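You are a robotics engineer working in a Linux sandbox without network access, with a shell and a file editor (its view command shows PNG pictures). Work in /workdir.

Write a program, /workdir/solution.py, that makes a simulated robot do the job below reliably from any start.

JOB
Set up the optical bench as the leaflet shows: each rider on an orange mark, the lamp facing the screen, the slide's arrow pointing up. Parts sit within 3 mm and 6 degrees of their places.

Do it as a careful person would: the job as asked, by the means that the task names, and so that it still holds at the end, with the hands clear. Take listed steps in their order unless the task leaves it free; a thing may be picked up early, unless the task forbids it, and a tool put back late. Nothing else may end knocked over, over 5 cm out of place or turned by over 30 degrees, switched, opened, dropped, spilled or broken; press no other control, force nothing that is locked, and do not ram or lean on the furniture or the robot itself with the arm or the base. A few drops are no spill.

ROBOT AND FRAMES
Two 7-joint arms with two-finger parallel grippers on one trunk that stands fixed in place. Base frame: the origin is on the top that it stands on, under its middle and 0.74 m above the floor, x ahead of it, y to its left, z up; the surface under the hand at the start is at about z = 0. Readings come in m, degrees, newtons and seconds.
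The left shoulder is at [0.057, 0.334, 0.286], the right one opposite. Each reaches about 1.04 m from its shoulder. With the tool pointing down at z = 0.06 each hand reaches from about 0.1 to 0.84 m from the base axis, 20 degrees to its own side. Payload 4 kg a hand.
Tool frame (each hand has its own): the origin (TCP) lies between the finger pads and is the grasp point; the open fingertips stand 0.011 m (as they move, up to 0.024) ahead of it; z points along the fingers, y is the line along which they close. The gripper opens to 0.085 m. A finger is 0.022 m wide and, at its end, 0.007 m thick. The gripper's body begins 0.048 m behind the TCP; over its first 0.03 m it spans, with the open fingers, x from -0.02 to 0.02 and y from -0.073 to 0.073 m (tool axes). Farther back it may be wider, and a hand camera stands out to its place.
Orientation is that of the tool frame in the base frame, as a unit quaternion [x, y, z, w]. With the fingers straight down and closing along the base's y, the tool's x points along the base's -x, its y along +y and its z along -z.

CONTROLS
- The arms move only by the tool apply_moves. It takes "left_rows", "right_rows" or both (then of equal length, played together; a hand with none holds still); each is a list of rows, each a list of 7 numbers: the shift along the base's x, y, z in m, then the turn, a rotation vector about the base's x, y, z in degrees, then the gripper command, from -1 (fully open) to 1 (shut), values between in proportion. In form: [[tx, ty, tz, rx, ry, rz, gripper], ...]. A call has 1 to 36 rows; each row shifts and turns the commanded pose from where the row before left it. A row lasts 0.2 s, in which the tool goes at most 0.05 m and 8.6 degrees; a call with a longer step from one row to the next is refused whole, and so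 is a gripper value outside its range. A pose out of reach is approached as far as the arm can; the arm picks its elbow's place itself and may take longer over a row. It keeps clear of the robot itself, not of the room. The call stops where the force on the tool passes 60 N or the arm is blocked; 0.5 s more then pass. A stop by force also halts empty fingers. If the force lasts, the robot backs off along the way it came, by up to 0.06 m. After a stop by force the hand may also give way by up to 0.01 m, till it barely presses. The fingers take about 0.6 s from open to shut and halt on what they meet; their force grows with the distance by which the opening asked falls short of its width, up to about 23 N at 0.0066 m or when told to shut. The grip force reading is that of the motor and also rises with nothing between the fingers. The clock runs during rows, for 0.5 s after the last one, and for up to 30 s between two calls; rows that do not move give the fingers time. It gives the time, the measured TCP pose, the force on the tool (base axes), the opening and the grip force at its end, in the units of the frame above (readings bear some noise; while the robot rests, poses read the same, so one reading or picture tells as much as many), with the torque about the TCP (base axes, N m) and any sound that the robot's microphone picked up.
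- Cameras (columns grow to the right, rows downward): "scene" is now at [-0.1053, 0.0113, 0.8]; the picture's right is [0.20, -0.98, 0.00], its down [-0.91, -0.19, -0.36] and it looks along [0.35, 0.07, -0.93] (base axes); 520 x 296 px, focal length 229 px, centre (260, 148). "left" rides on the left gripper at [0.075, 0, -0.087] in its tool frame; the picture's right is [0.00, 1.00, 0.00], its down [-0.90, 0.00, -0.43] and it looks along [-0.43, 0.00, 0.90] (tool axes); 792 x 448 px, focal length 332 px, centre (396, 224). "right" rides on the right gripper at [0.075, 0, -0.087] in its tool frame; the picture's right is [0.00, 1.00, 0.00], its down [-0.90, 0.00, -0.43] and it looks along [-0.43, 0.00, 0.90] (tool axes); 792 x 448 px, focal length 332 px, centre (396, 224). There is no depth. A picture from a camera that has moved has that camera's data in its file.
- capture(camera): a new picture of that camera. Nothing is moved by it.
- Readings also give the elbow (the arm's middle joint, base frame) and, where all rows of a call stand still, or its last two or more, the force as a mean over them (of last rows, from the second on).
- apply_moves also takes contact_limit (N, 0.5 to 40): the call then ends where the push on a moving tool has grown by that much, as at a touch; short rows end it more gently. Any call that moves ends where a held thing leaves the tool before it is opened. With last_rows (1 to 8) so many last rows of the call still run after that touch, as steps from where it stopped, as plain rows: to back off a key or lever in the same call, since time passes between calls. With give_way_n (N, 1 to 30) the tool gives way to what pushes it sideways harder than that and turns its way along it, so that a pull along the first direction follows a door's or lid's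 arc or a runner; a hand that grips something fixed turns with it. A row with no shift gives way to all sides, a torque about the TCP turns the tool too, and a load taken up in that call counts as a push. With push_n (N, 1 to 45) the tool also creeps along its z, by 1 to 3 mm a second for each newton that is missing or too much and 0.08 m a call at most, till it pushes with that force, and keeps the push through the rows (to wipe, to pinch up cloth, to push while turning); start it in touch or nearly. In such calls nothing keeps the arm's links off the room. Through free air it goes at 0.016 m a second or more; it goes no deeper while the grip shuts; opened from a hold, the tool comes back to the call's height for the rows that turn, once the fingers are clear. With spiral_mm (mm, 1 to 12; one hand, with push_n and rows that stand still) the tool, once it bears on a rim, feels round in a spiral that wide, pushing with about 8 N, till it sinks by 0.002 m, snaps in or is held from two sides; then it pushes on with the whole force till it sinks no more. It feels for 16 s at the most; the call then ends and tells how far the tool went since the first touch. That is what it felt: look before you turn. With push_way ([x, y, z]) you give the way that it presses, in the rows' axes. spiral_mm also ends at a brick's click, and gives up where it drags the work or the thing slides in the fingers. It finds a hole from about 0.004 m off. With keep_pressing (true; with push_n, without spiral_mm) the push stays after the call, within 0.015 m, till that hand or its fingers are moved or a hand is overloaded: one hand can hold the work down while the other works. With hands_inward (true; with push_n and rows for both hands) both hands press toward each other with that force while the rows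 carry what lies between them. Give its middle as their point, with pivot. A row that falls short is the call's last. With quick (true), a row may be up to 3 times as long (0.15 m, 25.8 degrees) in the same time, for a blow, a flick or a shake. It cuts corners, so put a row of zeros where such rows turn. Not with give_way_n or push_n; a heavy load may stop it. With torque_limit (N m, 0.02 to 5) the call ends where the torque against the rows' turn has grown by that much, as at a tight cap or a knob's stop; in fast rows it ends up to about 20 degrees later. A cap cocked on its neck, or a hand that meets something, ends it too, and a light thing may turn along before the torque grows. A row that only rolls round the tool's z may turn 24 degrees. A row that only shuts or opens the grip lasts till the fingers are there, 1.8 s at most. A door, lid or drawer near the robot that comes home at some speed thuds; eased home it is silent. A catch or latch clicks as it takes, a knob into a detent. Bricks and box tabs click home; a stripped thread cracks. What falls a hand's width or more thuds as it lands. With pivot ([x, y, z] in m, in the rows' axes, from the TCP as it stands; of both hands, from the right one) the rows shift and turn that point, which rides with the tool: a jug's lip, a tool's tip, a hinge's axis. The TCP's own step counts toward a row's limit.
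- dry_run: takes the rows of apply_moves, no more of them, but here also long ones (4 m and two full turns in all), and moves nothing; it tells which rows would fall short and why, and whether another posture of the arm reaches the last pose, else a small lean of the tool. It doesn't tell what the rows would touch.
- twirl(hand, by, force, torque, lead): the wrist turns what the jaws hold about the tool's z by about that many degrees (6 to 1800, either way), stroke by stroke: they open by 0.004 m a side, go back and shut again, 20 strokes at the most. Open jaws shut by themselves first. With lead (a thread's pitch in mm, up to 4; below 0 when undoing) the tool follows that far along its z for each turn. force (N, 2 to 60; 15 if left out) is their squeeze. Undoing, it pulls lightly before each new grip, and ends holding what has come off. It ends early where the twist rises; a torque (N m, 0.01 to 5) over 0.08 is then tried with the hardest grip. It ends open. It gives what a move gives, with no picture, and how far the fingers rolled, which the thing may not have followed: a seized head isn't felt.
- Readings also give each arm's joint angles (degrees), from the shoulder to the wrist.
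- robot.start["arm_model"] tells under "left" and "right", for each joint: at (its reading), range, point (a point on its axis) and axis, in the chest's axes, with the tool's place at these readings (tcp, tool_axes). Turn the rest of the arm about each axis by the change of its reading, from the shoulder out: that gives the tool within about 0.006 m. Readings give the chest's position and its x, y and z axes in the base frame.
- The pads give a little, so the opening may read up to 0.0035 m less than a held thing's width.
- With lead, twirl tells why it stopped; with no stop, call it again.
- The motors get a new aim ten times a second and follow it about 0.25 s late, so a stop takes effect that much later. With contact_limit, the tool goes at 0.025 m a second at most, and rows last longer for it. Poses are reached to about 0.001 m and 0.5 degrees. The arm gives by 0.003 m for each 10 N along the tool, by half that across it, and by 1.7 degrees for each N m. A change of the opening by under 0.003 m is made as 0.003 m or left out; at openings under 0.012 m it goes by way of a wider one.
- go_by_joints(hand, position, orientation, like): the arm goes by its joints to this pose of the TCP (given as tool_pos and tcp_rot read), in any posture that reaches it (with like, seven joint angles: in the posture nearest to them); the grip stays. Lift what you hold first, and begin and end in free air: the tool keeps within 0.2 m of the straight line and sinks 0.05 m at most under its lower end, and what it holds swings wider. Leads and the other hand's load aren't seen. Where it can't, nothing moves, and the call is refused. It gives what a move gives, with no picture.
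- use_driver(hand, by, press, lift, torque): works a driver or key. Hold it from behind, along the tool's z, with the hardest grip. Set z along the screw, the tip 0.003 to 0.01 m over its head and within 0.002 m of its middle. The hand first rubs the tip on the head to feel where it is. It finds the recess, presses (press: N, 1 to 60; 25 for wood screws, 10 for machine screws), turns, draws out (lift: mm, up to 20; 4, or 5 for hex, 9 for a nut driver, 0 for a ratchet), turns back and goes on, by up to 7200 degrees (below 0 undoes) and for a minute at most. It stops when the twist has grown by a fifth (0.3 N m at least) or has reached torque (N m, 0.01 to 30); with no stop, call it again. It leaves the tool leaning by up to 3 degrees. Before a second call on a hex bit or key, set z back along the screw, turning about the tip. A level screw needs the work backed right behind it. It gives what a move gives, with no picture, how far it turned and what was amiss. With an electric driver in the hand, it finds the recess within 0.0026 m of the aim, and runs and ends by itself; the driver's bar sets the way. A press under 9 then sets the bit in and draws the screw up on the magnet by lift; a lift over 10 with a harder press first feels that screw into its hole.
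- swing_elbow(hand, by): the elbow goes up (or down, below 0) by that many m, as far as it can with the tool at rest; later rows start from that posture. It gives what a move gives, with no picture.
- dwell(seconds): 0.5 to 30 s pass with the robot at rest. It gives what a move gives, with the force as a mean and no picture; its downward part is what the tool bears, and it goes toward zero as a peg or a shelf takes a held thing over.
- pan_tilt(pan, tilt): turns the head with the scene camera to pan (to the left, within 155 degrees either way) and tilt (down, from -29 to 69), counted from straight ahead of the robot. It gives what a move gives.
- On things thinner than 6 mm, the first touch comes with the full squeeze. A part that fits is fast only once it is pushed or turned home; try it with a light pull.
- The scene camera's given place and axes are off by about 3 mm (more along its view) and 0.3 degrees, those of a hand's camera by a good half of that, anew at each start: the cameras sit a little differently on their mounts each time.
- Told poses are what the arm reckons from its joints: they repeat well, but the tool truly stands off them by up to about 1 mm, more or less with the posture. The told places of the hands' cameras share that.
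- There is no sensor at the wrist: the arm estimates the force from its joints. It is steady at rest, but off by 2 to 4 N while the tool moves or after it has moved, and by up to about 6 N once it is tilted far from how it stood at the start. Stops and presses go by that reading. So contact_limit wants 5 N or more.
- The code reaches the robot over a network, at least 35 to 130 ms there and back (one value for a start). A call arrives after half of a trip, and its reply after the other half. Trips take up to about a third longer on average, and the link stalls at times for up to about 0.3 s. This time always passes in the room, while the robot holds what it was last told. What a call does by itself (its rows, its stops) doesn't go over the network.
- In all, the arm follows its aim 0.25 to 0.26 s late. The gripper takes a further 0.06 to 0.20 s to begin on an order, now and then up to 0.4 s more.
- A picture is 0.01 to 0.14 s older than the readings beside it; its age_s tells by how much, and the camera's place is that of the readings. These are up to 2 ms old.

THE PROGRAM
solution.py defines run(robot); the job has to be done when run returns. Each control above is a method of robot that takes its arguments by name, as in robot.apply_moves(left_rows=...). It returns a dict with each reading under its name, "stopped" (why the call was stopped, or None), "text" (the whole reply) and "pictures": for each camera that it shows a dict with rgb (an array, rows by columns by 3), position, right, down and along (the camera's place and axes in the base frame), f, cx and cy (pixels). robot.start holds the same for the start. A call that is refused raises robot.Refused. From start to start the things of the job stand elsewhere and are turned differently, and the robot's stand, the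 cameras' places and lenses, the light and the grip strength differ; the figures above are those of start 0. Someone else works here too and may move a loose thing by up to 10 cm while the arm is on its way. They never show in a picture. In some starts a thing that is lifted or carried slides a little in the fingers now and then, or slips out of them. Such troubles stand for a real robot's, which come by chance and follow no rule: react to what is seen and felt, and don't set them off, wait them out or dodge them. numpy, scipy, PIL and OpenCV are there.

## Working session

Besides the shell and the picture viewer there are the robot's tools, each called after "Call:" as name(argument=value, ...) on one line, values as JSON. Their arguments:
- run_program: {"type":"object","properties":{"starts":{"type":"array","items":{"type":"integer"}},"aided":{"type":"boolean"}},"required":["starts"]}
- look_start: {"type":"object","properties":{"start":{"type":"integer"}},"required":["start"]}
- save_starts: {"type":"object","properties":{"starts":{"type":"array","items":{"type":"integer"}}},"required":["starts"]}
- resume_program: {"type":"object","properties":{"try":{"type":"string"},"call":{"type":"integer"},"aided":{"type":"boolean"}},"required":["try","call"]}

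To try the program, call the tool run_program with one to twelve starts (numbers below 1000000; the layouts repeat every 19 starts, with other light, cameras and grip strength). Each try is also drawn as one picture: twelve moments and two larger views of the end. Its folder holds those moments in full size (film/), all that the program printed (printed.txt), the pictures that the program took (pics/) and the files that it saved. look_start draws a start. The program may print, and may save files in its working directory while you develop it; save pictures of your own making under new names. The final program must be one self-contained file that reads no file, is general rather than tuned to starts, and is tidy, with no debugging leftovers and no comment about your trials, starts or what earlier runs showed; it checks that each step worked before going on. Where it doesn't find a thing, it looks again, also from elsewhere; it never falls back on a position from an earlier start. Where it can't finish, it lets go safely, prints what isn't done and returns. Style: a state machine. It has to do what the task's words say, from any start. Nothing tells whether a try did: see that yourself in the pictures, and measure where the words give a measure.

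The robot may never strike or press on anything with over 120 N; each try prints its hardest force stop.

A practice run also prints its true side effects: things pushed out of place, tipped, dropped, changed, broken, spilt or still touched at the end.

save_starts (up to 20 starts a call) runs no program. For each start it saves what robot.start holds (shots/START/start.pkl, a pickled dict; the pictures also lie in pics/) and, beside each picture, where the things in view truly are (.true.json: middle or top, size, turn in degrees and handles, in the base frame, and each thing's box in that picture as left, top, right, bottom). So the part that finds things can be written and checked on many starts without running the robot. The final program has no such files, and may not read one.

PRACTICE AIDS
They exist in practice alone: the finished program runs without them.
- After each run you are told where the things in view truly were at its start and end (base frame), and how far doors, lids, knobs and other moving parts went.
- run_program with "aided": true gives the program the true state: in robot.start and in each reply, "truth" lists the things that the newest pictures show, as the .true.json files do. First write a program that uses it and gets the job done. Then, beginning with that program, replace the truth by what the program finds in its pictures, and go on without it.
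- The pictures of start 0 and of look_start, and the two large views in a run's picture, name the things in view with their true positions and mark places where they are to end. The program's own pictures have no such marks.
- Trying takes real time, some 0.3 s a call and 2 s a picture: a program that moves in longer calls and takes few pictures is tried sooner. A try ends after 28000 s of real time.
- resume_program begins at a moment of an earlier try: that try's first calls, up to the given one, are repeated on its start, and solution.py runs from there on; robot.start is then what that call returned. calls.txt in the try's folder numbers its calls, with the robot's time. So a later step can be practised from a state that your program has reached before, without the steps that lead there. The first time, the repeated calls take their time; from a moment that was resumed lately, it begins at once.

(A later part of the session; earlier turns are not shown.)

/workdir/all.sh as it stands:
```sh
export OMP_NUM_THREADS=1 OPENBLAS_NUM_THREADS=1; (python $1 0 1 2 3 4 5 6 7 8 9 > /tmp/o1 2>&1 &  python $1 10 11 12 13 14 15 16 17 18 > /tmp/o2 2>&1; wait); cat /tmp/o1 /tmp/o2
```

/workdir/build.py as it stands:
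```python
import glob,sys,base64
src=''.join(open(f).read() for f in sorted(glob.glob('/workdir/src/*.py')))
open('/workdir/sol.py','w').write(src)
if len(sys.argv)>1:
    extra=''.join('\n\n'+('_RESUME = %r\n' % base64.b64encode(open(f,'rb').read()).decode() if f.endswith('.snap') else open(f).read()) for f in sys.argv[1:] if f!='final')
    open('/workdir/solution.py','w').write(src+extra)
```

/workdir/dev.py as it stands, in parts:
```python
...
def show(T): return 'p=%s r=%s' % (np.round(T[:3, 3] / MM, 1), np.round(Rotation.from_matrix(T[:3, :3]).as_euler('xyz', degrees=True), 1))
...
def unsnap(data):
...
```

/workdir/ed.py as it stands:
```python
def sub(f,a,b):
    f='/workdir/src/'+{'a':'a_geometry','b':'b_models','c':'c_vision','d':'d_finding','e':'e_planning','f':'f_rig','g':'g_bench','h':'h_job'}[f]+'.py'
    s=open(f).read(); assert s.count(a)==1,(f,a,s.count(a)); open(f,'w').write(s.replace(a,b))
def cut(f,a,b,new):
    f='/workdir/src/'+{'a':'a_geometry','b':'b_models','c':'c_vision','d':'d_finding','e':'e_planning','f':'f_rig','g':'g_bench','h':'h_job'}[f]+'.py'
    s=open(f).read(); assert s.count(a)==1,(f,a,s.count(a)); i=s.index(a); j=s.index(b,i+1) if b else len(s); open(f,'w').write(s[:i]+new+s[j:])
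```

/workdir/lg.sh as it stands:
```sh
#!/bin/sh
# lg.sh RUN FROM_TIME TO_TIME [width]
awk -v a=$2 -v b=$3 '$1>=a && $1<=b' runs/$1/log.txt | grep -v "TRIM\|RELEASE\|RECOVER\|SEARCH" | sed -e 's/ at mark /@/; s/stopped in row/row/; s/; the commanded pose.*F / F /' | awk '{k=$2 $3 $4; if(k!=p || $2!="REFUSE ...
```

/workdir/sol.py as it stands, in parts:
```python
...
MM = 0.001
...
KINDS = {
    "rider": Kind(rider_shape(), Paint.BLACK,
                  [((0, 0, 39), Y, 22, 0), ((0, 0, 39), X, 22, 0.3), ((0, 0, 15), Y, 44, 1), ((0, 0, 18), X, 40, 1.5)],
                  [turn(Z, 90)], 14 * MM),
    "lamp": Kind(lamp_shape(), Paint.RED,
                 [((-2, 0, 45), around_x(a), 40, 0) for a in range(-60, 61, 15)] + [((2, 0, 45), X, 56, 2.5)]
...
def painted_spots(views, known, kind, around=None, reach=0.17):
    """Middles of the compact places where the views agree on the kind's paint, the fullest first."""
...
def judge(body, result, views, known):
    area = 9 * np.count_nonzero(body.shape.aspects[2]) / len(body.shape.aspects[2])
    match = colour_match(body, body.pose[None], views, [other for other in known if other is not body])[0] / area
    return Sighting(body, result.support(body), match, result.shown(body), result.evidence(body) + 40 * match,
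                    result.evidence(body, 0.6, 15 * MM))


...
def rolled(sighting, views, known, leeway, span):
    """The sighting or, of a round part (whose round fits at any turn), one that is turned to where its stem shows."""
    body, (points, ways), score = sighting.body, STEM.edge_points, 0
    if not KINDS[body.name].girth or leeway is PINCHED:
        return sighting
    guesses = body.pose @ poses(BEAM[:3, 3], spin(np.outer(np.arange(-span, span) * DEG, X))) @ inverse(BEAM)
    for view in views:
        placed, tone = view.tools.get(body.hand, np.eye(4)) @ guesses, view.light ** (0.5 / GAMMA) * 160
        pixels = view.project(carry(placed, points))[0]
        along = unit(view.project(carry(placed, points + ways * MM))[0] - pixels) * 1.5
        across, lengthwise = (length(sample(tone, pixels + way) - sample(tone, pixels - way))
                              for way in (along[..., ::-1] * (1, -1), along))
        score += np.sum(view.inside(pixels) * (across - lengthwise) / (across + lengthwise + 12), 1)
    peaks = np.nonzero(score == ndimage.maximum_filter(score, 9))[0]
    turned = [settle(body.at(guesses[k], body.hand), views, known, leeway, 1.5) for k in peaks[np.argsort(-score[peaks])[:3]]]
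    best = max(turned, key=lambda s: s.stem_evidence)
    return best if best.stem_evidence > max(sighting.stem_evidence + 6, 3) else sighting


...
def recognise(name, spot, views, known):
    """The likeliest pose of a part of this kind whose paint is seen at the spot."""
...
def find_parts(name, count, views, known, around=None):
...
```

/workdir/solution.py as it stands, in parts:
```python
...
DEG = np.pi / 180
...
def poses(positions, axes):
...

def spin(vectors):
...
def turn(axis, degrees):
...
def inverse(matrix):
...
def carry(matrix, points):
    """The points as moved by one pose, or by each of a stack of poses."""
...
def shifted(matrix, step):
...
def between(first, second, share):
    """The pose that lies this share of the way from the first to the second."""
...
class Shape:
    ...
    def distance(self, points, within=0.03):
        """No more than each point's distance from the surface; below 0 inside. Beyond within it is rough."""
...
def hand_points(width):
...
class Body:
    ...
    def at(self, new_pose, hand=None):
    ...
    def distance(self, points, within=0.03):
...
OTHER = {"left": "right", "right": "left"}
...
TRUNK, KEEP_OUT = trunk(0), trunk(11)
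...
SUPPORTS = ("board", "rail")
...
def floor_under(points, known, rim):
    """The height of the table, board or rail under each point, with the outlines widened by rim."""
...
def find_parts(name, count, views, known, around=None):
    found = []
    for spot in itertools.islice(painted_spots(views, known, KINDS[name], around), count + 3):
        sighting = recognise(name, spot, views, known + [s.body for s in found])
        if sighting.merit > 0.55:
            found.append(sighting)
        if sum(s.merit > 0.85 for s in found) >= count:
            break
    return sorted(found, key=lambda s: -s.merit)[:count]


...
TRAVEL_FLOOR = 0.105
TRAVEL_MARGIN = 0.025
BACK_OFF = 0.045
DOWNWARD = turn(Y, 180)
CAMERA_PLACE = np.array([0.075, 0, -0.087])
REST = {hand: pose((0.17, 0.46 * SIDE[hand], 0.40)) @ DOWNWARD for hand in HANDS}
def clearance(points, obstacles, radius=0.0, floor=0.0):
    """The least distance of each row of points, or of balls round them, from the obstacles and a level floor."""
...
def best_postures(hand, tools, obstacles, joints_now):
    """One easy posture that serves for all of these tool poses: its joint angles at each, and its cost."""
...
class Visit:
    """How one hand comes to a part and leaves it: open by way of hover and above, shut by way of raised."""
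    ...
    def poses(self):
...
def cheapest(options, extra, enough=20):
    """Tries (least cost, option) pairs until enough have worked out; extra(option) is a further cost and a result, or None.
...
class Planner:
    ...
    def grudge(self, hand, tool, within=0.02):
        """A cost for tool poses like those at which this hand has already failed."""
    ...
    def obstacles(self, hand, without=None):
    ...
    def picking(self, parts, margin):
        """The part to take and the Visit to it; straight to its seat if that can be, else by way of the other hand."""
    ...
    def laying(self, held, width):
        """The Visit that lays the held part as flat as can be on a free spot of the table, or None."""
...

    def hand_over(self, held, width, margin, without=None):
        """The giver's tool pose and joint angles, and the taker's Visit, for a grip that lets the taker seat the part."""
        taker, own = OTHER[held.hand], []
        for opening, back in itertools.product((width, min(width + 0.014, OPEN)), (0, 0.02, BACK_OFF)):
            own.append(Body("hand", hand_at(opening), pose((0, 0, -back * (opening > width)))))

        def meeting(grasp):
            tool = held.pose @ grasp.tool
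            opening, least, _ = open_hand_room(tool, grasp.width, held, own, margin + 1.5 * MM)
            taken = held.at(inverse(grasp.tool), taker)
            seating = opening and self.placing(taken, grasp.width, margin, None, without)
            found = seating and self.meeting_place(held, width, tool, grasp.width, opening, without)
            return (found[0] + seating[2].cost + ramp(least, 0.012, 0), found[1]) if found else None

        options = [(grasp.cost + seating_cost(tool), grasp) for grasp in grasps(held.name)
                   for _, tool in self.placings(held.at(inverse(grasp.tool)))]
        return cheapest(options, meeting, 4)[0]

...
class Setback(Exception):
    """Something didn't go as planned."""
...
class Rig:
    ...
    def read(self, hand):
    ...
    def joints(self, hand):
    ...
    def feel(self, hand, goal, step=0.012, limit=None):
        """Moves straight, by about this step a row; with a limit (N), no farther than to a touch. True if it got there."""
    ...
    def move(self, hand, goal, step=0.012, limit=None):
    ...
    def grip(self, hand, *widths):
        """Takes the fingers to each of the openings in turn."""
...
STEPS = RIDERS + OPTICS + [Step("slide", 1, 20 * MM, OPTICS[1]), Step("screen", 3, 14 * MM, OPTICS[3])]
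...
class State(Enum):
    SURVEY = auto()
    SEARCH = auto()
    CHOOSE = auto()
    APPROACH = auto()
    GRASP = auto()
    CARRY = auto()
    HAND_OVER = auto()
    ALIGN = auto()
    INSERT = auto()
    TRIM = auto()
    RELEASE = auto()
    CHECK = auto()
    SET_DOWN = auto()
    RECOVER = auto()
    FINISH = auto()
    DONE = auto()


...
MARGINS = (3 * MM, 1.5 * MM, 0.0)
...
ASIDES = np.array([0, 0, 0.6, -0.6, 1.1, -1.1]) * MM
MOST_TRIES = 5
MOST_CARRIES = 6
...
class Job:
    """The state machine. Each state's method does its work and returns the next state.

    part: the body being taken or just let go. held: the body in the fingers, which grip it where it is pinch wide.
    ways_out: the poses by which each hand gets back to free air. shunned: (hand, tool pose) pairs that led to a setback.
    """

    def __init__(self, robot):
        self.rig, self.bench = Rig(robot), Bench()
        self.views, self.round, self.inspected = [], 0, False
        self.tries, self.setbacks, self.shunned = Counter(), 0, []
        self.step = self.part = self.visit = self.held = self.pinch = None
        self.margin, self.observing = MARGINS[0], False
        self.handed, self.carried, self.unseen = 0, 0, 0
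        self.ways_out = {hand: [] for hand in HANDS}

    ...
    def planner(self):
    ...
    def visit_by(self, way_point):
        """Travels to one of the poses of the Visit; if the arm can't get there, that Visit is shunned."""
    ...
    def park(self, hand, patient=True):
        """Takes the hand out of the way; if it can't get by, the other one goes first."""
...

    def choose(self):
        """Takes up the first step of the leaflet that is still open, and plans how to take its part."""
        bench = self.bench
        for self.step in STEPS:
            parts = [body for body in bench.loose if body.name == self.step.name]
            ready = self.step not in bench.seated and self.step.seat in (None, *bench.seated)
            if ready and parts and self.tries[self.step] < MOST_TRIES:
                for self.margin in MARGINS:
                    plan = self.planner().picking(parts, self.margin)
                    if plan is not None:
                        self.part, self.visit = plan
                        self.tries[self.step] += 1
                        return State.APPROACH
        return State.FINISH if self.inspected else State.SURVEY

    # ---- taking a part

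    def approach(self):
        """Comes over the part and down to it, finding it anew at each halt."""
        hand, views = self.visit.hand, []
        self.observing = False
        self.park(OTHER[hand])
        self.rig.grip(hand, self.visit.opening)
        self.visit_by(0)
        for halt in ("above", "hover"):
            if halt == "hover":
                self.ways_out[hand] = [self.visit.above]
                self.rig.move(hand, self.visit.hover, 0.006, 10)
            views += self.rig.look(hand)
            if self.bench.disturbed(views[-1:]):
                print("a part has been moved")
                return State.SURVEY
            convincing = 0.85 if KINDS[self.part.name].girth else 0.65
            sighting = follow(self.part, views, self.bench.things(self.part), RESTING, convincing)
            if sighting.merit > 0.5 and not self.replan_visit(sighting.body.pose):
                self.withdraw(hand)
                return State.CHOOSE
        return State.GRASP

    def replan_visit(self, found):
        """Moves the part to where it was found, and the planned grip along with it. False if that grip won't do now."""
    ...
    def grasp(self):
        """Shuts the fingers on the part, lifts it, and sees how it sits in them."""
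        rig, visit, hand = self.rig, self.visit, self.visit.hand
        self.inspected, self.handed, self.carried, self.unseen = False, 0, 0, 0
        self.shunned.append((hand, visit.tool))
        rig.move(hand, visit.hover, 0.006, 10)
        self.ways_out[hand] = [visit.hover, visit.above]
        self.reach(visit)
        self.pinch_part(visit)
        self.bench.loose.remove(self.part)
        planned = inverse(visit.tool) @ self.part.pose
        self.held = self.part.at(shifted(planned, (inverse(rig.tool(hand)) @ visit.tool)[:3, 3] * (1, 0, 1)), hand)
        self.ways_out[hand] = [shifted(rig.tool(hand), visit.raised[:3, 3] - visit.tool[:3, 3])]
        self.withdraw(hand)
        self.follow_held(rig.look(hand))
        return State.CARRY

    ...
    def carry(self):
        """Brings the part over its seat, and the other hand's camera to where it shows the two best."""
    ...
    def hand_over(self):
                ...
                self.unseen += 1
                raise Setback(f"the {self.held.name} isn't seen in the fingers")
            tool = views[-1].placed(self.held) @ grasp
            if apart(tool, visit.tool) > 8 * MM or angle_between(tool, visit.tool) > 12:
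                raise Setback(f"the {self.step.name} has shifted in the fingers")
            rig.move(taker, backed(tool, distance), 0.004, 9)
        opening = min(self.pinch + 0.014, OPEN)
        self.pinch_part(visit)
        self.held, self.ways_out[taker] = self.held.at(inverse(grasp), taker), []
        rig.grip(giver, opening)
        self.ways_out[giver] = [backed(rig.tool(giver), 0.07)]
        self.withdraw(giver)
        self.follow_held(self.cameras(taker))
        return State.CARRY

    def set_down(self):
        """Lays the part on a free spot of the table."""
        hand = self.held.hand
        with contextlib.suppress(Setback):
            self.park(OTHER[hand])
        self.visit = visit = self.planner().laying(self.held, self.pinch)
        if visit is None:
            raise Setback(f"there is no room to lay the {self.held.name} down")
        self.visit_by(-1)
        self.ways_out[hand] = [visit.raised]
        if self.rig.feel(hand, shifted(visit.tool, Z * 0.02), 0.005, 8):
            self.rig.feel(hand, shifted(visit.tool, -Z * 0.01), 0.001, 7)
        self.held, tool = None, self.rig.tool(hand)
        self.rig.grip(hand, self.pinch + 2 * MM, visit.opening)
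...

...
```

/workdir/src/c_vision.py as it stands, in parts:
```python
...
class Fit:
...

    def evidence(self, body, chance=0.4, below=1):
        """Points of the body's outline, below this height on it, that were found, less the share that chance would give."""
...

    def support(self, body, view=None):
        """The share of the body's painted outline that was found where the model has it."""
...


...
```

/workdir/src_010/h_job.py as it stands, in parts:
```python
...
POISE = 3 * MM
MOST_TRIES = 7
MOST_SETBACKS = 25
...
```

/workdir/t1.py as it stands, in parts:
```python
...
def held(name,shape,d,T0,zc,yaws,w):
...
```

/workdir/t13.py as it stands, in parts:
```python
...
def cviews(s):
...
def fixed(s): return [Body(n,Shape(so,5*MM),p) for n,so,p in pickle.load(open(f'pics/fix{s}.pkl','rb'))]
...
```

```bash
cd /workdir && python - <<'E'
from ed import *
cut('c','    def evidence(self, body, chance','    def support(','''    def evidence(self, body, below=1):
        """Points of the body's outline, below this height on it, that were found, less those that chance would give."""
        return sum(np.sum(t.agrees[t.outline & (t.points[:, 2] < below)] - 0.4) for t in self.traces if t.body is body)

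''')
sub('d','result.evidence(body, 0.6, 15 * MM))','result.evidence(body, 15 * MM))')
sub('d','max(sighting.stem_evidence + 6, 3)','sighting.stem_evidence + 8')
E
python build.py; export OMP_NUM_THREADS=1; (python t28.py lens '01[347]*' > /tmp/o1 2>&1 & python t28.py lamp '01[347]*' > /tmp/o2 2>&1; wait); cat /tmp/o1 /tmp/o2 | cut -c1-170; sh all.sh t13.py | grep -v "s $"; grep -A14 "stock" runs/014_start2/log.txt | head -40 | cut -c1-140
```

```text
014_start6 367 2 lens left was 0.49 sup 0.65 m 0.01 sh 292 [ 0.2 -0.  -0.1] [[ 0.7 -0.7 -0.4] yaw 0.0 tilt 0.4/1]
017_start8 229 1 lens right was 0.67 sup 0.67 m 0.00 sh 114 [-0.5 -0.1 -0. ] [[-0.6 -2.  -0.3] yaw 2.9 tilt 92.7/93]
lens 75 support pct [0.69 0.81 0.85] merit [0.79 0.92 1.02]
013_start7 177 1 lamp None was 0.69 sup 0.91 m 0.57 sh 111 [-0.1  0.1 -0.3] [[ 0.4  3.1 -1. ] yaw 0.3 tilt 2.9/0]
013_start7 179 2 lamp None was 0.74 sup 0.95 m 0.59 sh 227 [-0.2 -0.1 -0.4] [[ 0.2  3.  -1.2] yaw 0.2 tilt 2.9/0]
013_start7 185 1 lamp right was 0.86 sup 0.94 m 0.57 sh 108 [ 0.5 -0.3 -0.3] [[ 1.1  3.3 -0.8] yaw 0.1 tilt 3.7/0]
014_start1 266 1 lamp right was 0.31 sup 0.54 m 0.31 sh 105 [  0.4  -0.2 -10. ] [[-1.5  1.5 -1.6] yaw -0.5 tilt 76.7/77]
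014_start1 271 2 lamp right was 0.28 sup 0.63 m 0.64 sh 203 [ 21.4  -2.3 -24.8] [[ 2.1 -2.6 -2.4] yaw 1.2 tilt 6.2/10]
014_start2 157 2 lamp left was 0.86 sup 0.95 m 0.69 sh 260 [-1.7  0.3  2.6] [[-1.9  0.6 -3. ] yaw 0.5 tilt 42.8/43]
014_start2 160 2 lamp left was 0.85 sup 0.95 m 0.68 sh 258 [-0.1  0.4 -0.6] [[-2.1  1.  -2.3] yaw 0.4 tilt 42.9/43]
014_start6 185 2 lamp right was 0.00 sup 0.00 m 0.00 sh 18 [-12.9  -6.3 -48. ] [[-176.6  215.4  160.9] yaw -39.2 tilt 13.7/64]
lamp 90 support pct [0.74 0.85 0.91] merit [0.94 1.05 1.18]
2 12s screen MISSING
3 13s lamp e[ 1. -0.  1.] tilt 77/73 dyaw -1 s0.90 m0.91
5 13s lens e[ 0. -1.  1.] tilt 69/64 dyaw 0 s0.84 m0.37
9 13s lamp e[-0. -0.  1.] tilt 77/74 dyaw -0 s0.86 m0.75
  110    stock True seated [] missing [] marks [-170.7  -95.7   19.9  170.6] ['leaflet', 'clutter', 'clutter', 'board', 'board', 'wall', 'wa
  110      loose lamp p=[ 155.9 -443.4   31.6] r=[  76.3    0.  -156.4]
  110      loose frame p=[ 201.5 -381.6   28.2] r=[  0.2  -0.4 -92.7]
  110      loose lens p=[ 335.3 -297.    25.9] r=[ 0.6  0.4 87.1]
  110      loose clip p=[ 205.4 -291.    27.4] r=[ 0.1 -0.2 87.4]
  110      loose screen p=[395.6 296.7  21.3] r=[ 0.1 -0.1 -0.9]
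  110      loose rider p=[307.7 389.1  20.4] r=[  0.2  -0.1 -90.8]
  110      loose rider p=[306.2 298.4  19.6] r=[-0.4  0.2 88.8]
  110      loose rider p=[222.3 390.5  21.5] r=[ 0.1 -0.1 89. ]
  110      loose rider p=[220.5 300.   20.2] r=[ 0.  0. 89.]
  110      loose slide p=[397.8 400.4  22.1] r=[ 0.   0.1 -1.3]
  110 CHOOSE  call 16
  113    visit right w 22 open 42 lean 15 cost 0.4 margin 3.0 p=[305.8 295.3  70.5] r=[-179.6   14.8  -91.1] 
  113 APPROACH rider at mark 1 call 16
  131    follow [20] rider None sup 0.89 match 0.86 shown 93 moved [-1.6 -1.1  0. ] 0.3 [rider err [-0.6  0.3 -2.3] yaw -0.3 tilt 0.4/0]
--
  937    stock True seated [0, 1, 2, 3, 4, 5, 6, 7, 8] missing [] marks [-170.7  -95.7   19.9  170.6] ['leaflet', 'clutter', 'clutter', 'boa
  937      loose screen p=[394.7 290.3  20.5] r=[ -0.8  -0.3 179. ]
  937 CHOOSE  call 365
  938    visit left w 3 open 23 lean 1 cost 0.7 margin 3.0 p=[395.1 289.3  88.9] r=[179.7   0.8 -91. ] 
  938 APPROACH screen at mark 4 call 365
  948    follow [368] screen None sup 0.99 match 0.11 shown 147 moved [0.7 0.8 0.1] 0.3 [screen err [ 1.6  2.6 -1.4] yaw 0.7 tilt 0.8/0]
  950    follow [368, 370] screen None sup 0.99 match -0.03 shown 294 moved [0.2 0.5 0.1] 0.1 [screen err [ 1.7  3.1 -1.3] yaw 0.8 tilt 0.7/
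  950 GRASP screen at mark 4 call 370
  961    follow [376] screen left sup 0.97 match -0.00 shown 92 moved [1.  0.1 0.1] 0.5 [screen err [ 1.3  2.1 -2.2] yaw -0.3 tilt 0.3/0]
  961    width 2.9
  961 CARRY screen at mark 4 call 376
  979    visit left w 3 open 23 lean 1 cost 0.3 margin 3.0 p=[ 232.4 -165.9  160.6] r=[-180.     0.5  177.9] obs
  979 ALIGN screen at mark 4 call 378
  981    follow [379, 380] screen left sup 0.93 match 0.04 shown 213 moved [ 0.5 -0.1 -0.3] 0.2 [screen err [ 1.1 -0.5 -0.8] yaw -0.3 tilt 0
  981    stack [379, 380] rel p=[-0.3 -0.9 56.6] r=[-0.2 -0.  -0.3] doubt 0.36 rail s0.74/0.93 rider s0.77/0.94 clip s0.93/0.90 screen s0.89
--
 1072    stock True seated [0, 1, 2, 3, 4, 5, 6, 7, 8, 9] missing [] marks [-170.7  -95.7   19.9  170.6] ['leaflet', 'clutter', 'clutter', '
 1072 CHOOSE  call 411
 1072 FINISH screen at mark 4 call 411
 1072 END {'go_by_joints': 411.0098111629486, 'go_by_joints#': 100, 'capture': 74.79302644729614, 'capture#': 144, 'apply_moves': 362.079616
```

```bash
cd /workdir && diff -r src_017 src | grep -c '^[<>]'; grep -n "def rolled\|def follow\|def between_pads\|def camera_mount" src/*.py; cat > t33.py <<'E'
from t13 import *
vs,truth=cviews(2); known=fixed(2)
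for name,n in (('lamp',1),('frame',1),('lens',1),('clip',1)):
    known+=[f.body for f in find_parts(name,n,vs,known)]
print([t for t in truth if t['name'].endswith('screen')])
for spot in itertools.islice(painted_spots(vs,known,KINDS['screen']),8):
    s=recognise('screen',spot,vs,known); print(spot,'sup %.2f m %.2f merit %.2f'%(s.support,s.match,s.merit),s.body.middle)
E
python t33.py
```

```text
69
src/c_vision.py:376:def camera_mount(views, hand, told_mount):
src/d_finding.py:231:def rolled(sighting, views, known, leeway, span):
src/d_finding.py:297:def follow(body, views, known, leeway, convincing, steps=(), possible=lambda found: True):
src/d_finding.py:316:def between_pads(held, width):
src/h_job.py:113:    def follow_held(self, views):
[{'name': 'white screen', 'centre': [0.395, 0.296, 0.057], 'size': [0.08, 0.003, 0.07], 'yaw': -91.0, 'tilt': 0, 'foot_top_z': [0.022, 0.092]}]
[ 0.66 -0.6   0.04] sup 0.00 m 0.00 merit 0.00 [0.   0.   0.04]
[0.65 0.59 0.03] sup 0.00 m 0.00 merit 0.00 [0.   0.   0.04]
[0.65 0.49 0.03] sup 0.00 m 0.00 merit 0.00 [0.   0.   0.04]
[0.66 0.27 0.03] sup 0.18 m 0.43 merit 0.34 [0.66 0.29 0.03]
[0.4  0.3  0.06] sup 0.98 m 0.50 merit 1.23 [0.39 0.3  0.06]
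[0.66 0.34 0.03] sup 0.00 m 0.00 merit 0.00 [0.   0.   0.04]
[0.65 0.57 0.04] sup 0.00 m 0.00 merit 0.00 [0.   0.   0.04]
[ 0.65 -0.59  0.05] sup 0.00 m 0.00 merit 0.00 [0.   0.   0.04]
```

```bash
cd /workdir && python - <<'E'
from ed import *
sub('d','count + 3):','count + 7):')
sub('e','''    def hand_over(self, held, width, margin, without=None):''','''    def nudging(self, part):
        """The Visit by which shut fingers, coming down at hover, push the part into the open; or None."""
        skin, shut, options = carry(part.pose, part.shape.skin), hand_points(0), []
        floor = floor_under(skin[[skin[:, 2].argmin()]], self.things, -3 * MM)[0]
        walls = [body for body in self.things if body is not part and not (floor and body.name in SUPPORTS)]
        for bearing in range(0, 360, 10):
            way = spin(Z * bearing * DEG) @ X
            rooms = np.minimum(clearance(skin + np.linspace(0, NUDGE, 5)[:, None, None] * way, walls, floor=-1), 0.03)
            if rooms[-1] > rooms[0] + 5 * MM and rooms.min() > rooms[0] - MM and skin[:, 2].min() > floor - 4 * MM:
                options += [(pitch / 30 - rooms[-1] * 100, (hand, way, turn(Y, -pitch) @ turn(Z, bearing + yaw) @ DOWNWARD))
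                            for hand in HANDS for pitch in (0, 30) for yaw in range(0, 360, 90)]

        def visit(option):
            hand, way, tool = option
            tool = shifted(tool, (*skin.mean(0)[:2], floor + 1.5 * MM - carry(tool, shut)[:, 2].min()))
            starts = (shifted(tool, -way * back) for back in np.arange(0.09, 0, -2 * MM))
            hover = list(itertools.takewhile(lambda start: part.distance(carry(start, shut)).min() > 5 * MM, starts))[-1]
            tool = shifted(hover, way * (NUDGE + 5 * MM))
            found = Visit(hand, tool, 0, 0, hover, shifted(hover, Z * TRAVEL_FLOOR), shifted(tool, Z * TRAVEL_FLOOR))
            path = [between(*leg, share) for leg in zip(found.poses(), found.poses()[1:]) for share in np.linspace(0, 1, 8)]
            found.joints, cost = best_postures(hand, found.poses(), self.obstacles(hand), self.joints[hand])
            clear = clearance(carry(np.array(path), shut), walls + KEEP_OUT).min() > MM
            return (cost + self.grudge(hand, tool), found) if clear and found.joints is not None else None

        return cheapest(options, visit)[0]

    def hand_over(self, held, width, margin, without=None):''')
sub('e','BACK_OFF = 0.045\n','BACK_OFF = 0.045\nNUDGE = 0.04\n')
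sub('h','    APPROACH = auto()\n','    NUDGE = auto()\n    APPROACH = auto()\n')
sub('h','MOST_TRIES = 5','MOST_TRIES = 7')
cut('h','    def choose(self):','    # ---- taking a part','''    def choose(self):
        """Takes up the first step of the leaflet that is still open, and plans how to take its part."""
        bench = self.bench
        for self.step in STEPS:
            parts = [body for body in bench.loose if body.name == self.step.name]
            ready = self.step not in bench.seated and self.step.seat in (None, *bench.seated)
            if ready and parts and self.tries[self.step] < MOST_TRIES:
                self.tries[self.step] += 1
                planned = self.plan_taking(parts)
                cramped = not planned or (self.margin < MARGINS[0] and self.tries[self.step] > 2)
                push = cramped and next(filter(None, map(self.planner().nudging, parts)), None)
                if push or planned:
                    self.visit = push or self.visit
                    return State.NUDGE if push else State.APPROACH
        return State.FINISH if self.inspected else State.SURVEY

    def plan_taking(self, parts):
        for self.margin in MARGINS:
            plan = self.planner().picking(parts, self.margin)
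            if plan is not None:
                self.part, self.visit = plan
                return True
        return False

    def nudge(self):
        """Pushes a part that the fingers can't get round into the open."""
        rig, visit, hand = self.rig, self.visit, self.visit.hand
        self.park(OTHER[hand])
        rig.grip(hand, 0)
        self.visit_by(0)
        self.shunned.append((hand, visit.tool))
        self.ways_out[hand] = [visit.above]
        rig.move(hand, shifted(visit.hover, Z * 4 * MM), 0.005, 9)
        rig.feel(hand, shifted(visit.hover, -Z * 6 * MM), 0.001, 7)
        start = shifted(rig.tool(hand), Z * MM)
        rig.move(hand, start)
        rig.feel(hand, shifted(start, (visit.tool - visit.hover)[:3, 3]), 0.003, 10)
        clear = between(rig.tool(hand), start, 0.15)
        self.ways_out[hand] = [clear, shifted(clear, Z * TRAVEL_FLOOR)]
        return State.SURVEY

''')
sub('h','''        self.ways_out[hand] = [shifted(rig.tool(hand), visit.raised[:3, 3] - visit.tool[:3, 3])]
''','''        self.taken = self.held
        self.ways_out[hand] = [shifted(rig.tool(hand), visit.raised[:3, 3] - visit.tool[:3, 3])]
''')
sub('h','''        self.held, self.ways_out[taker] = self.held.at(inverse(grasp), taker), []
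''','''        self.held = self.taken = self.held.at(inverse(grasp), taker)
        self.ways_out[taker] = []
''')
sub('h','''        self.visit = visit = self.planner().laying(self.held, self.pinch)
        if visit is None:
            raise Setback(f"there is no room to lay the {self.held.name} down")
''','''        self.visit = visit = self.planner().laying(self.held, self.pinch) or self.planner().laying(self.taken, self.pinch)
        if visit is None:
            raise Setback(f"there is no room to lay the {self.held.name} down")
''')
sub('h','self.step = self.part = self.visit = self.held = self.pinch = None','self.step = self.part = self.visit = self.held = self.taken = self.pinch = None')
sub('h','''held: the body in the fingers, which grip it where it is pinch wide.
''','''held: the body in the fingers, which grip it where it is pinch wide.
    taken: the held body as it sat when the fingers shut on it.
''')
E
python build.py; cat > t34.py <<'E'
import solution as S, sys, time, numpy as np
name,n,job=S.unsnap(open(sys.argv[1],'rb').read()); print(name,n,job.step,[b.name for b in job.bench.loose])
job.step=[s for s in S.STEPS if s not in job.bench.seated][0]
for b in job.bench.loose:
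    t=time.time(); v=job.planner().nudging(b); print(b.name,S.show(b.pose),time.time()-t, v and (v.hand,S.show(v.hover),S.show(v.tool)))
E
python build.py dev.py; ls runs/017_start1/*.snap | tail -4; python t34.py runs/017_start1/s0381_choose.snap;  python t34.py runs/017_start1/s0016_choose.snap
```

```text
runs/017_start1/s0378_approach.snap
runs/017_start1/s0378_choose.snap
runs/017_start1/s0381_choose.snap
runs/017_start1/s0381_finish.snap
choose 381 lens at mark 3 ['lens']
lens p=[ 342.1 -409.9    8.3] r=[173.3  87.   -1.8] 2.9283676147460938 ('right', 'p=[ 384.  -399.6   25.8] r=[180.   0. -80.]', 'p=[ 339.6 -407.5   25.8] r=[180.   0. -80.]')
choose 16 None ['lamp', 'frame', 'lens', 'clip', 'screen', 'rider', 'rider', 'rider', 'rider', 'slide']
lamp p=[263.6 -14.    8.9] r=[-76.9   0.  146. ] 1.6378870010375977 ('left', 'p=[194.5 -59.9  25.8] r=[180.   0.  20.]', 'p=[236.8 -44.5  25.8] r=[180.   0.  20.]')
frame p=[ 487.4 -395.3   23.6] r=[  0.1   0.1 100. ] 0.7873446941375732 ('right', 'p=[ 542.8 -329.7   25.8] r=[180.   0. -40.]', 'p=[ 513.9 -364.2   25.8] r=[180.   0. -40.]')
lens p=[ 320.4 -420.1   10. ] r=[ 73.2 -64.2 -88.4] 3.0037965774536133 None
clip p=[ 308.1 -241.3   26.5] r=[ 0.1 -0.4 89.9] 0.023340702056884766 None
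screen p=[397.8 325.7  21.2] r=[-0.2  0.  -1.2] 0.017209529876708984 None
rider p=[308.2 328.3  20.3] r=[ -0.1   0.2 -91.7] 0.028194904327392578 None
rider p=[310.7 418.3  20.8] r=[-0.1  0.1 88.3] 0.023172616958618164 None
rider p=[223.1 330.5  20.4] r=[-0.6  0.1 88.5] 0.02194666862487793 None
rider p=[225.5 420.9  20.7] r=[-0.4 -0.4 88.3] 0.021922588348388672 None
slide p=[401.1 428.7  22.3] r=[  0.3   0.4 178.2] 0.013351202011108398 None
```

```bash
cd /workdir && python - <<'E'
from ed import *
sub('e','''            starts = (shifted(tool, -way * back) for back in np.arange(0.09, 0, -2 * MM))
            hover = list(itertools.takewhile(lambda start: part.distance(carry(start, shut)).min() > 5 * MM, starts))[-1]
''','''            backs = np.arange(0, 0.12, 3 * MM)
            gaps = part.distance(carry(tool, shut) - backs[:, None, None] * way).min(1)
            hover = shifted(tool, -way * (np.max(backs[gaps < 4 * MM], initial=0) + 3 * MM))
''')
E
python build.py dev.py;  python t34.py runs/017_start1/s0381_choose.snap; python build.py dev.py runs/017_start1/s0381_choose.snap; sed -n '379,383p' runs/017_start1/calls.txt
```

```text
choose 381 lens at mark 3 ['lens']
lens p=[ 342.1 -409.9    8.3] r=[173.3  87.   -1.8] 4.222632169723511 ('right', 'p=[ 382.  -400.    25.8] r=[180.   0. -80.]', 'p=[ 337.7 -407.8   25.8] r=[180.   0. -80.]')
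379 1084.1 s apply_moves
380 1087.7 s go_by_joints
381 1087.7 s capture
382 1094.3 s go_by_joints
```

Call:
resume_program(try="017_start1", call=381, aided=true)

```text
start 1: the program ran to its end; ended at 1810 s after 183 calls; force stops 0; side effects: none; picture: runs/018_start1/film.png
truly, at the start (base frame, m): optical rail middle [0.266, 0.083, 0.021], turned -138.0 degrees; rider middle [0.225, 0.42, 0.047], turned -92.0 degrees; rider middle [0.222, 0.33, 0.047], turned -92.0 degrees; rider middle [0.31, 0.418, 0.047], turned -92.0 degrees; rider middle [0.307, 0.328, 0.047], turned -92.0 degrees; ray lamp middle [0.25, -0.029, 0.014], turned 146.0 degrees; slide frame middle [0.487, -0.393, 0.039], turned -79.0 degrees; mounted lens middle [0.297, -0.413, 0.015], turned -89.0 degrees; screen clip middle [0.308, -0.24, 0.032], turned -90.0 degrees; arrow slide middle [0.4, 0.428, 0.047], turned -92.0 degrees; white screen middle [0.397, 0.325, 0.057], turned -92.0 degrees; optics leaflet middle [0.618, -0.005, 0.133], turned -91.0 degrees; optics board middle [0.368, -0.285, 0.011], turned -90.0 degrees; rider board middle [0.308, 0.373, 0.017], turned -92.0 degrees
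truly, at the end (base frame, m): optical rail middle [0.266, 0.083, 0.021], turned -138.0 degrees; rider middle [0.14, -0.031, 0.051], turned 42.0 degrees; rider middle [0.338, 0.148, 0.051], turned -138.0 degrees; rider middle [0.393, 0.198, 0.051], turned -138.0 degrees; rider middle [0.252, 0.07, 0.051], turned -138.0 degrees; ray lamp middle [0.391, 0.196, 0.097], turned -138.0 degrees; slide frame middle [0.338, 0.148, 0.091], turned 42.0 degrees; mounted lens middle [0.252, 0.07, 0.101], turned -138.0 degrees; screen clip middle [0.141, -0.032, 0.08], turned 42.0 degrees; arrow slide middle [0.338, 0.147, 0.121], turned 132.0 degrees; white screen middle [-0.029, 0.116, 0.002], turned -46.0 degrees; rider board middle [0.308, 0.373, 0.017], turned -92.0 degrees
not done: screen at mark 4
```

```bash
cd /workdir; ./lg.sh 018_start1 0 3000 200 | grep -v "stack" | head -90
```

```text
  996 CHOOSE  call 381
 1007 NUDGE lens@3 call 381
 1032    STOPPED 386 apply_moves row 10 (right hand): the force on the tool changed by as much as was asked F [-1.4, -1.8, -1.2] [-0.5, -2.3, 1.0]
 1037 SURVEY lens@3 call 388
 1130    stock True seated [0, 1, 2, 3, 4, 5, 8] missing ['screen'] marks [-170.5  -95.6   19.8  170.2] ['leaflet', 'clutter', 'clutter', 'board', 'board', 'wall', 'wall']
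 1130      loose lens p=[ 294.6 -385.4    9.4] r=[ 179.1  -87.1 -162.1]
 1130      loose clip p=[ 311.  -230.9   26.6] r=[  0.2   2.  -93. ]
 1207    stock True seated [0, 1, 2, 3, 4, 5, 8] missing ['screen'] marks [-170.5  -95.6   19.8  170.2] ['leaflet', 'clutter', 'clutter', 'board', 'board', 'wall', 'wall']
 1207      loose lens p=[ 293.5 -384.7    8.9] r=[179.6  87.   16.9]
 1207      loose clip p=[ 310.3 -230.3   27.3] r=[  0.4   3.  -93. ]
 1294    stock True seated [0, 1, 2, 3, 4, 5, 8] missing ['screen'] marks [-170.5  -95.6   19.8  170.2] ['leaflet', 'clutter', 'clutter', 'board', 'board', 'wall', 'wall']
 1294      loose lens p=[ 293.9 -384.7    8.8] r=[179.5  87.   16.8]
 1294      loose clip p=[ 311.2 -230.3   28. ] r=[ -0.2   2.5 -93.1]
 1294 CHOOSE  call 436
 1298    visit left w 56 open 76 lean 13 cost 0.5 margin 3.0 p=[ 251.3 -396.2   23.1] r=[177.8  12.9  61.8] 
 1298 APPROACH lens@3 call 436
 1317    follow [440] lens None sup 0.82 match 0.36 shown 159 moved [ 2.4  0.5 -0. ] 0.2 [lens err [ 2.  -0.5 -0.5] yaw -1.6 tilt 92.9/93]
 1320    follow [440, 442] lens None sup 0.82 match 0.35 shown 286 moved [-0.5 -0.3  0.1] 0.1 [lens err [ 1.5 -0.8 -0.4] yaw -1.3 tilt 93.0/93]
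 1320 GRASP lens@3 call 442
 1333    follow [448] lens left sup 0.90 match 0.45 shown 129 moved [-0.9  0.2  0.5] 1.0 [lens err [ 1.1 -1.5 -1. ] yaw -13.4 tilt 92.6/93]
 1333    width 54.0
 1333 CARRY lens@3 call 448
 1333 HAND_OVER lens@3 call 448
 1349    follow [452, 453] lens left sup 0.91 match 0.12 shown 272 moved [ 1.1 -0.3 -1.5] 0.7 [lens err [ 0.6  1.2 -1.2] yaw 0.1 tilt 47.7/48]
 1358    follow [455, 456] lens left sup 0.87 match 0.13 shown 283 moved [ 0.  -0.2 -0. ] 0.3 [lens err [ 0.5  1.1 -1.1] yaw -0.2 tilt 48.0/48]
 1378    follow [461, 462] lens right sup 0.79 match 0.22 shown 275 moved [-0.6 -0.1 -0.6] 0.5 [lens err [-0.2  0.8  0. ] yaw -0.2 tilt 47.8/48]
 1378 CARRY lens@3 call 462
 1430    visit right w 56 open 76 lean 21 cost 0.3 margin 3.0 p=[255.3  70.2 129.6] r=[-164.8   14.8   46.2] obs
 1430 ALIGN lens@3 call 467
 1433    follow [468, 469] lens right sup 0.82 match 0.13 shown 233 moved [ 0.1  0.  -0.1] 0.3 [lens err [-1.1 -0.3 -0.5] yaw 0.3 tilt 0.4/0]
 1442    follow [472, 473] lens right sup 0.83 match 0.12 shown 227 moved [-0.  -0.   0.1] 0.2 [lens err [-0.8 -0.8 -0.1] yaw 0.3 tilt 0.3/0]
 1442 INSERT lens@3 call 473
 1457    follow [476, 477] lens right sup 0.82 match 0.08 shown 189 moved [ 0.1  0.1 -0.1] 0.1 [lens err [-0.2 -0.3 -0.7] yaw -0.2 tilt 0.3/1]
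 1467 CHECK lens@3 call 480
 1469 CHOOSE  call 482
 1470    visit left w 16 open 36 lean 3 cost 0.3 margin 3.0 p=[ 311.2 -231.9   64.4] r=[177.5  -0.2 176.9] obs
 1470 APPROACH clip@4 call 482
 1483    follow [488] clip None sup 0.88 match 0.66 shown 150 moved [-0.   1.3 -0.3] 0.3 [clip err [ 1.2 -0.2 -0.3] yaw -0.0 tilt 2.8/4]
 1486    follow [488, 490] clip None sup 0.90 match 0.66 shown 285 moved [-0.1  0.3 -0.1] 0.5 [clip err [ 1.1  0.1 -0.4] yaw -0.0 tilt 3.3/4]
 1486 GRASP clip@4 call 490
 1499    follow [496] clip left sup 0.83 match 0.55 shown 97 moved [0.3 0.1 0.1] 0.1 [clip err [ 1.5  0.6 -0.1] yaw 0.3 tilt 3.3/3]
 1499    width 16.0
 1499 CARRY clip@4 call 496
 1527    visit left w 16 open 36 lean 0 cost 0.5 margin 3.0 p=[140.3 -30.4 112.5] r=[-180.     0.1  -48. ] obs
 1527 ALIGN clip@4 call 500
 1529    follow [501, 502] clip left sup 0.67 match 0.22 shown 231 moved [0.2 0.  0.4] 0.4 [clip err [ 0.7 -0.8 -1.2] yaw -0.2 tilt 0.3/1]
 1538    follow [505, 506] clip left sup 0.67 match 0.16 shown 200 moved [ 0.   0.  -0.1] 0.2 [clip err [ 1.1 -0.8 -0.3] yaw 0.3 tilt 0.4/1]
 1539 INSERT clip@4 call 506
 1554    follow [509, 510] clip left sup 0.70 match 0.19 shown 183 moved [0.4 0.  0.6] 1.8 [clip err [ 0.6 -0.5 -1.2] yaw 0.4 tilt 2.0/0]
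 1562 CHECK clip@4 call 513
 1564 CHOOSE  call 515
 1564 SURVEY screen@4 call 515
 1647    stock True seated [0, 1, 2, 3, 4, 5, 8, 6, 7] missing ['screen'] marks [-170.5  -95.6   19.8  170.2] ['leaflet', 'clutter', 'clutter', 'board', 'board', 'wall', 'wall']
 1718    stock True seated [0, 1, 2, 3, 4, 5, 8, 6, 7] missing ['screen'] marks [-170.5  -95.6   19.8  170.2] ['leaflet', 'clutter', 'clutter', 'board', 'board', 'wall', 'wall']
 1807    stock True seated [0, 1, 2, 3, 4, 5, 8, 6, 7] missing ['screen'] marks [-170.5  -95.6   19.8  170.2] ['leaflet', 'clutter', 'clutter', 'board', 'board', 'wall', 'wall']
 1807 CHOOSE  call 564
 1807 FINISH screen@4 call 564
 1807 END {'apply_moves': 157.8672375679016, 'apply_moves#': 45, 'go_by_joints': 494.66957426071167, 'go_by_joints#': 74, 'capture': 39.19615912437439, 'capture#': 64} clock 1810.4
```

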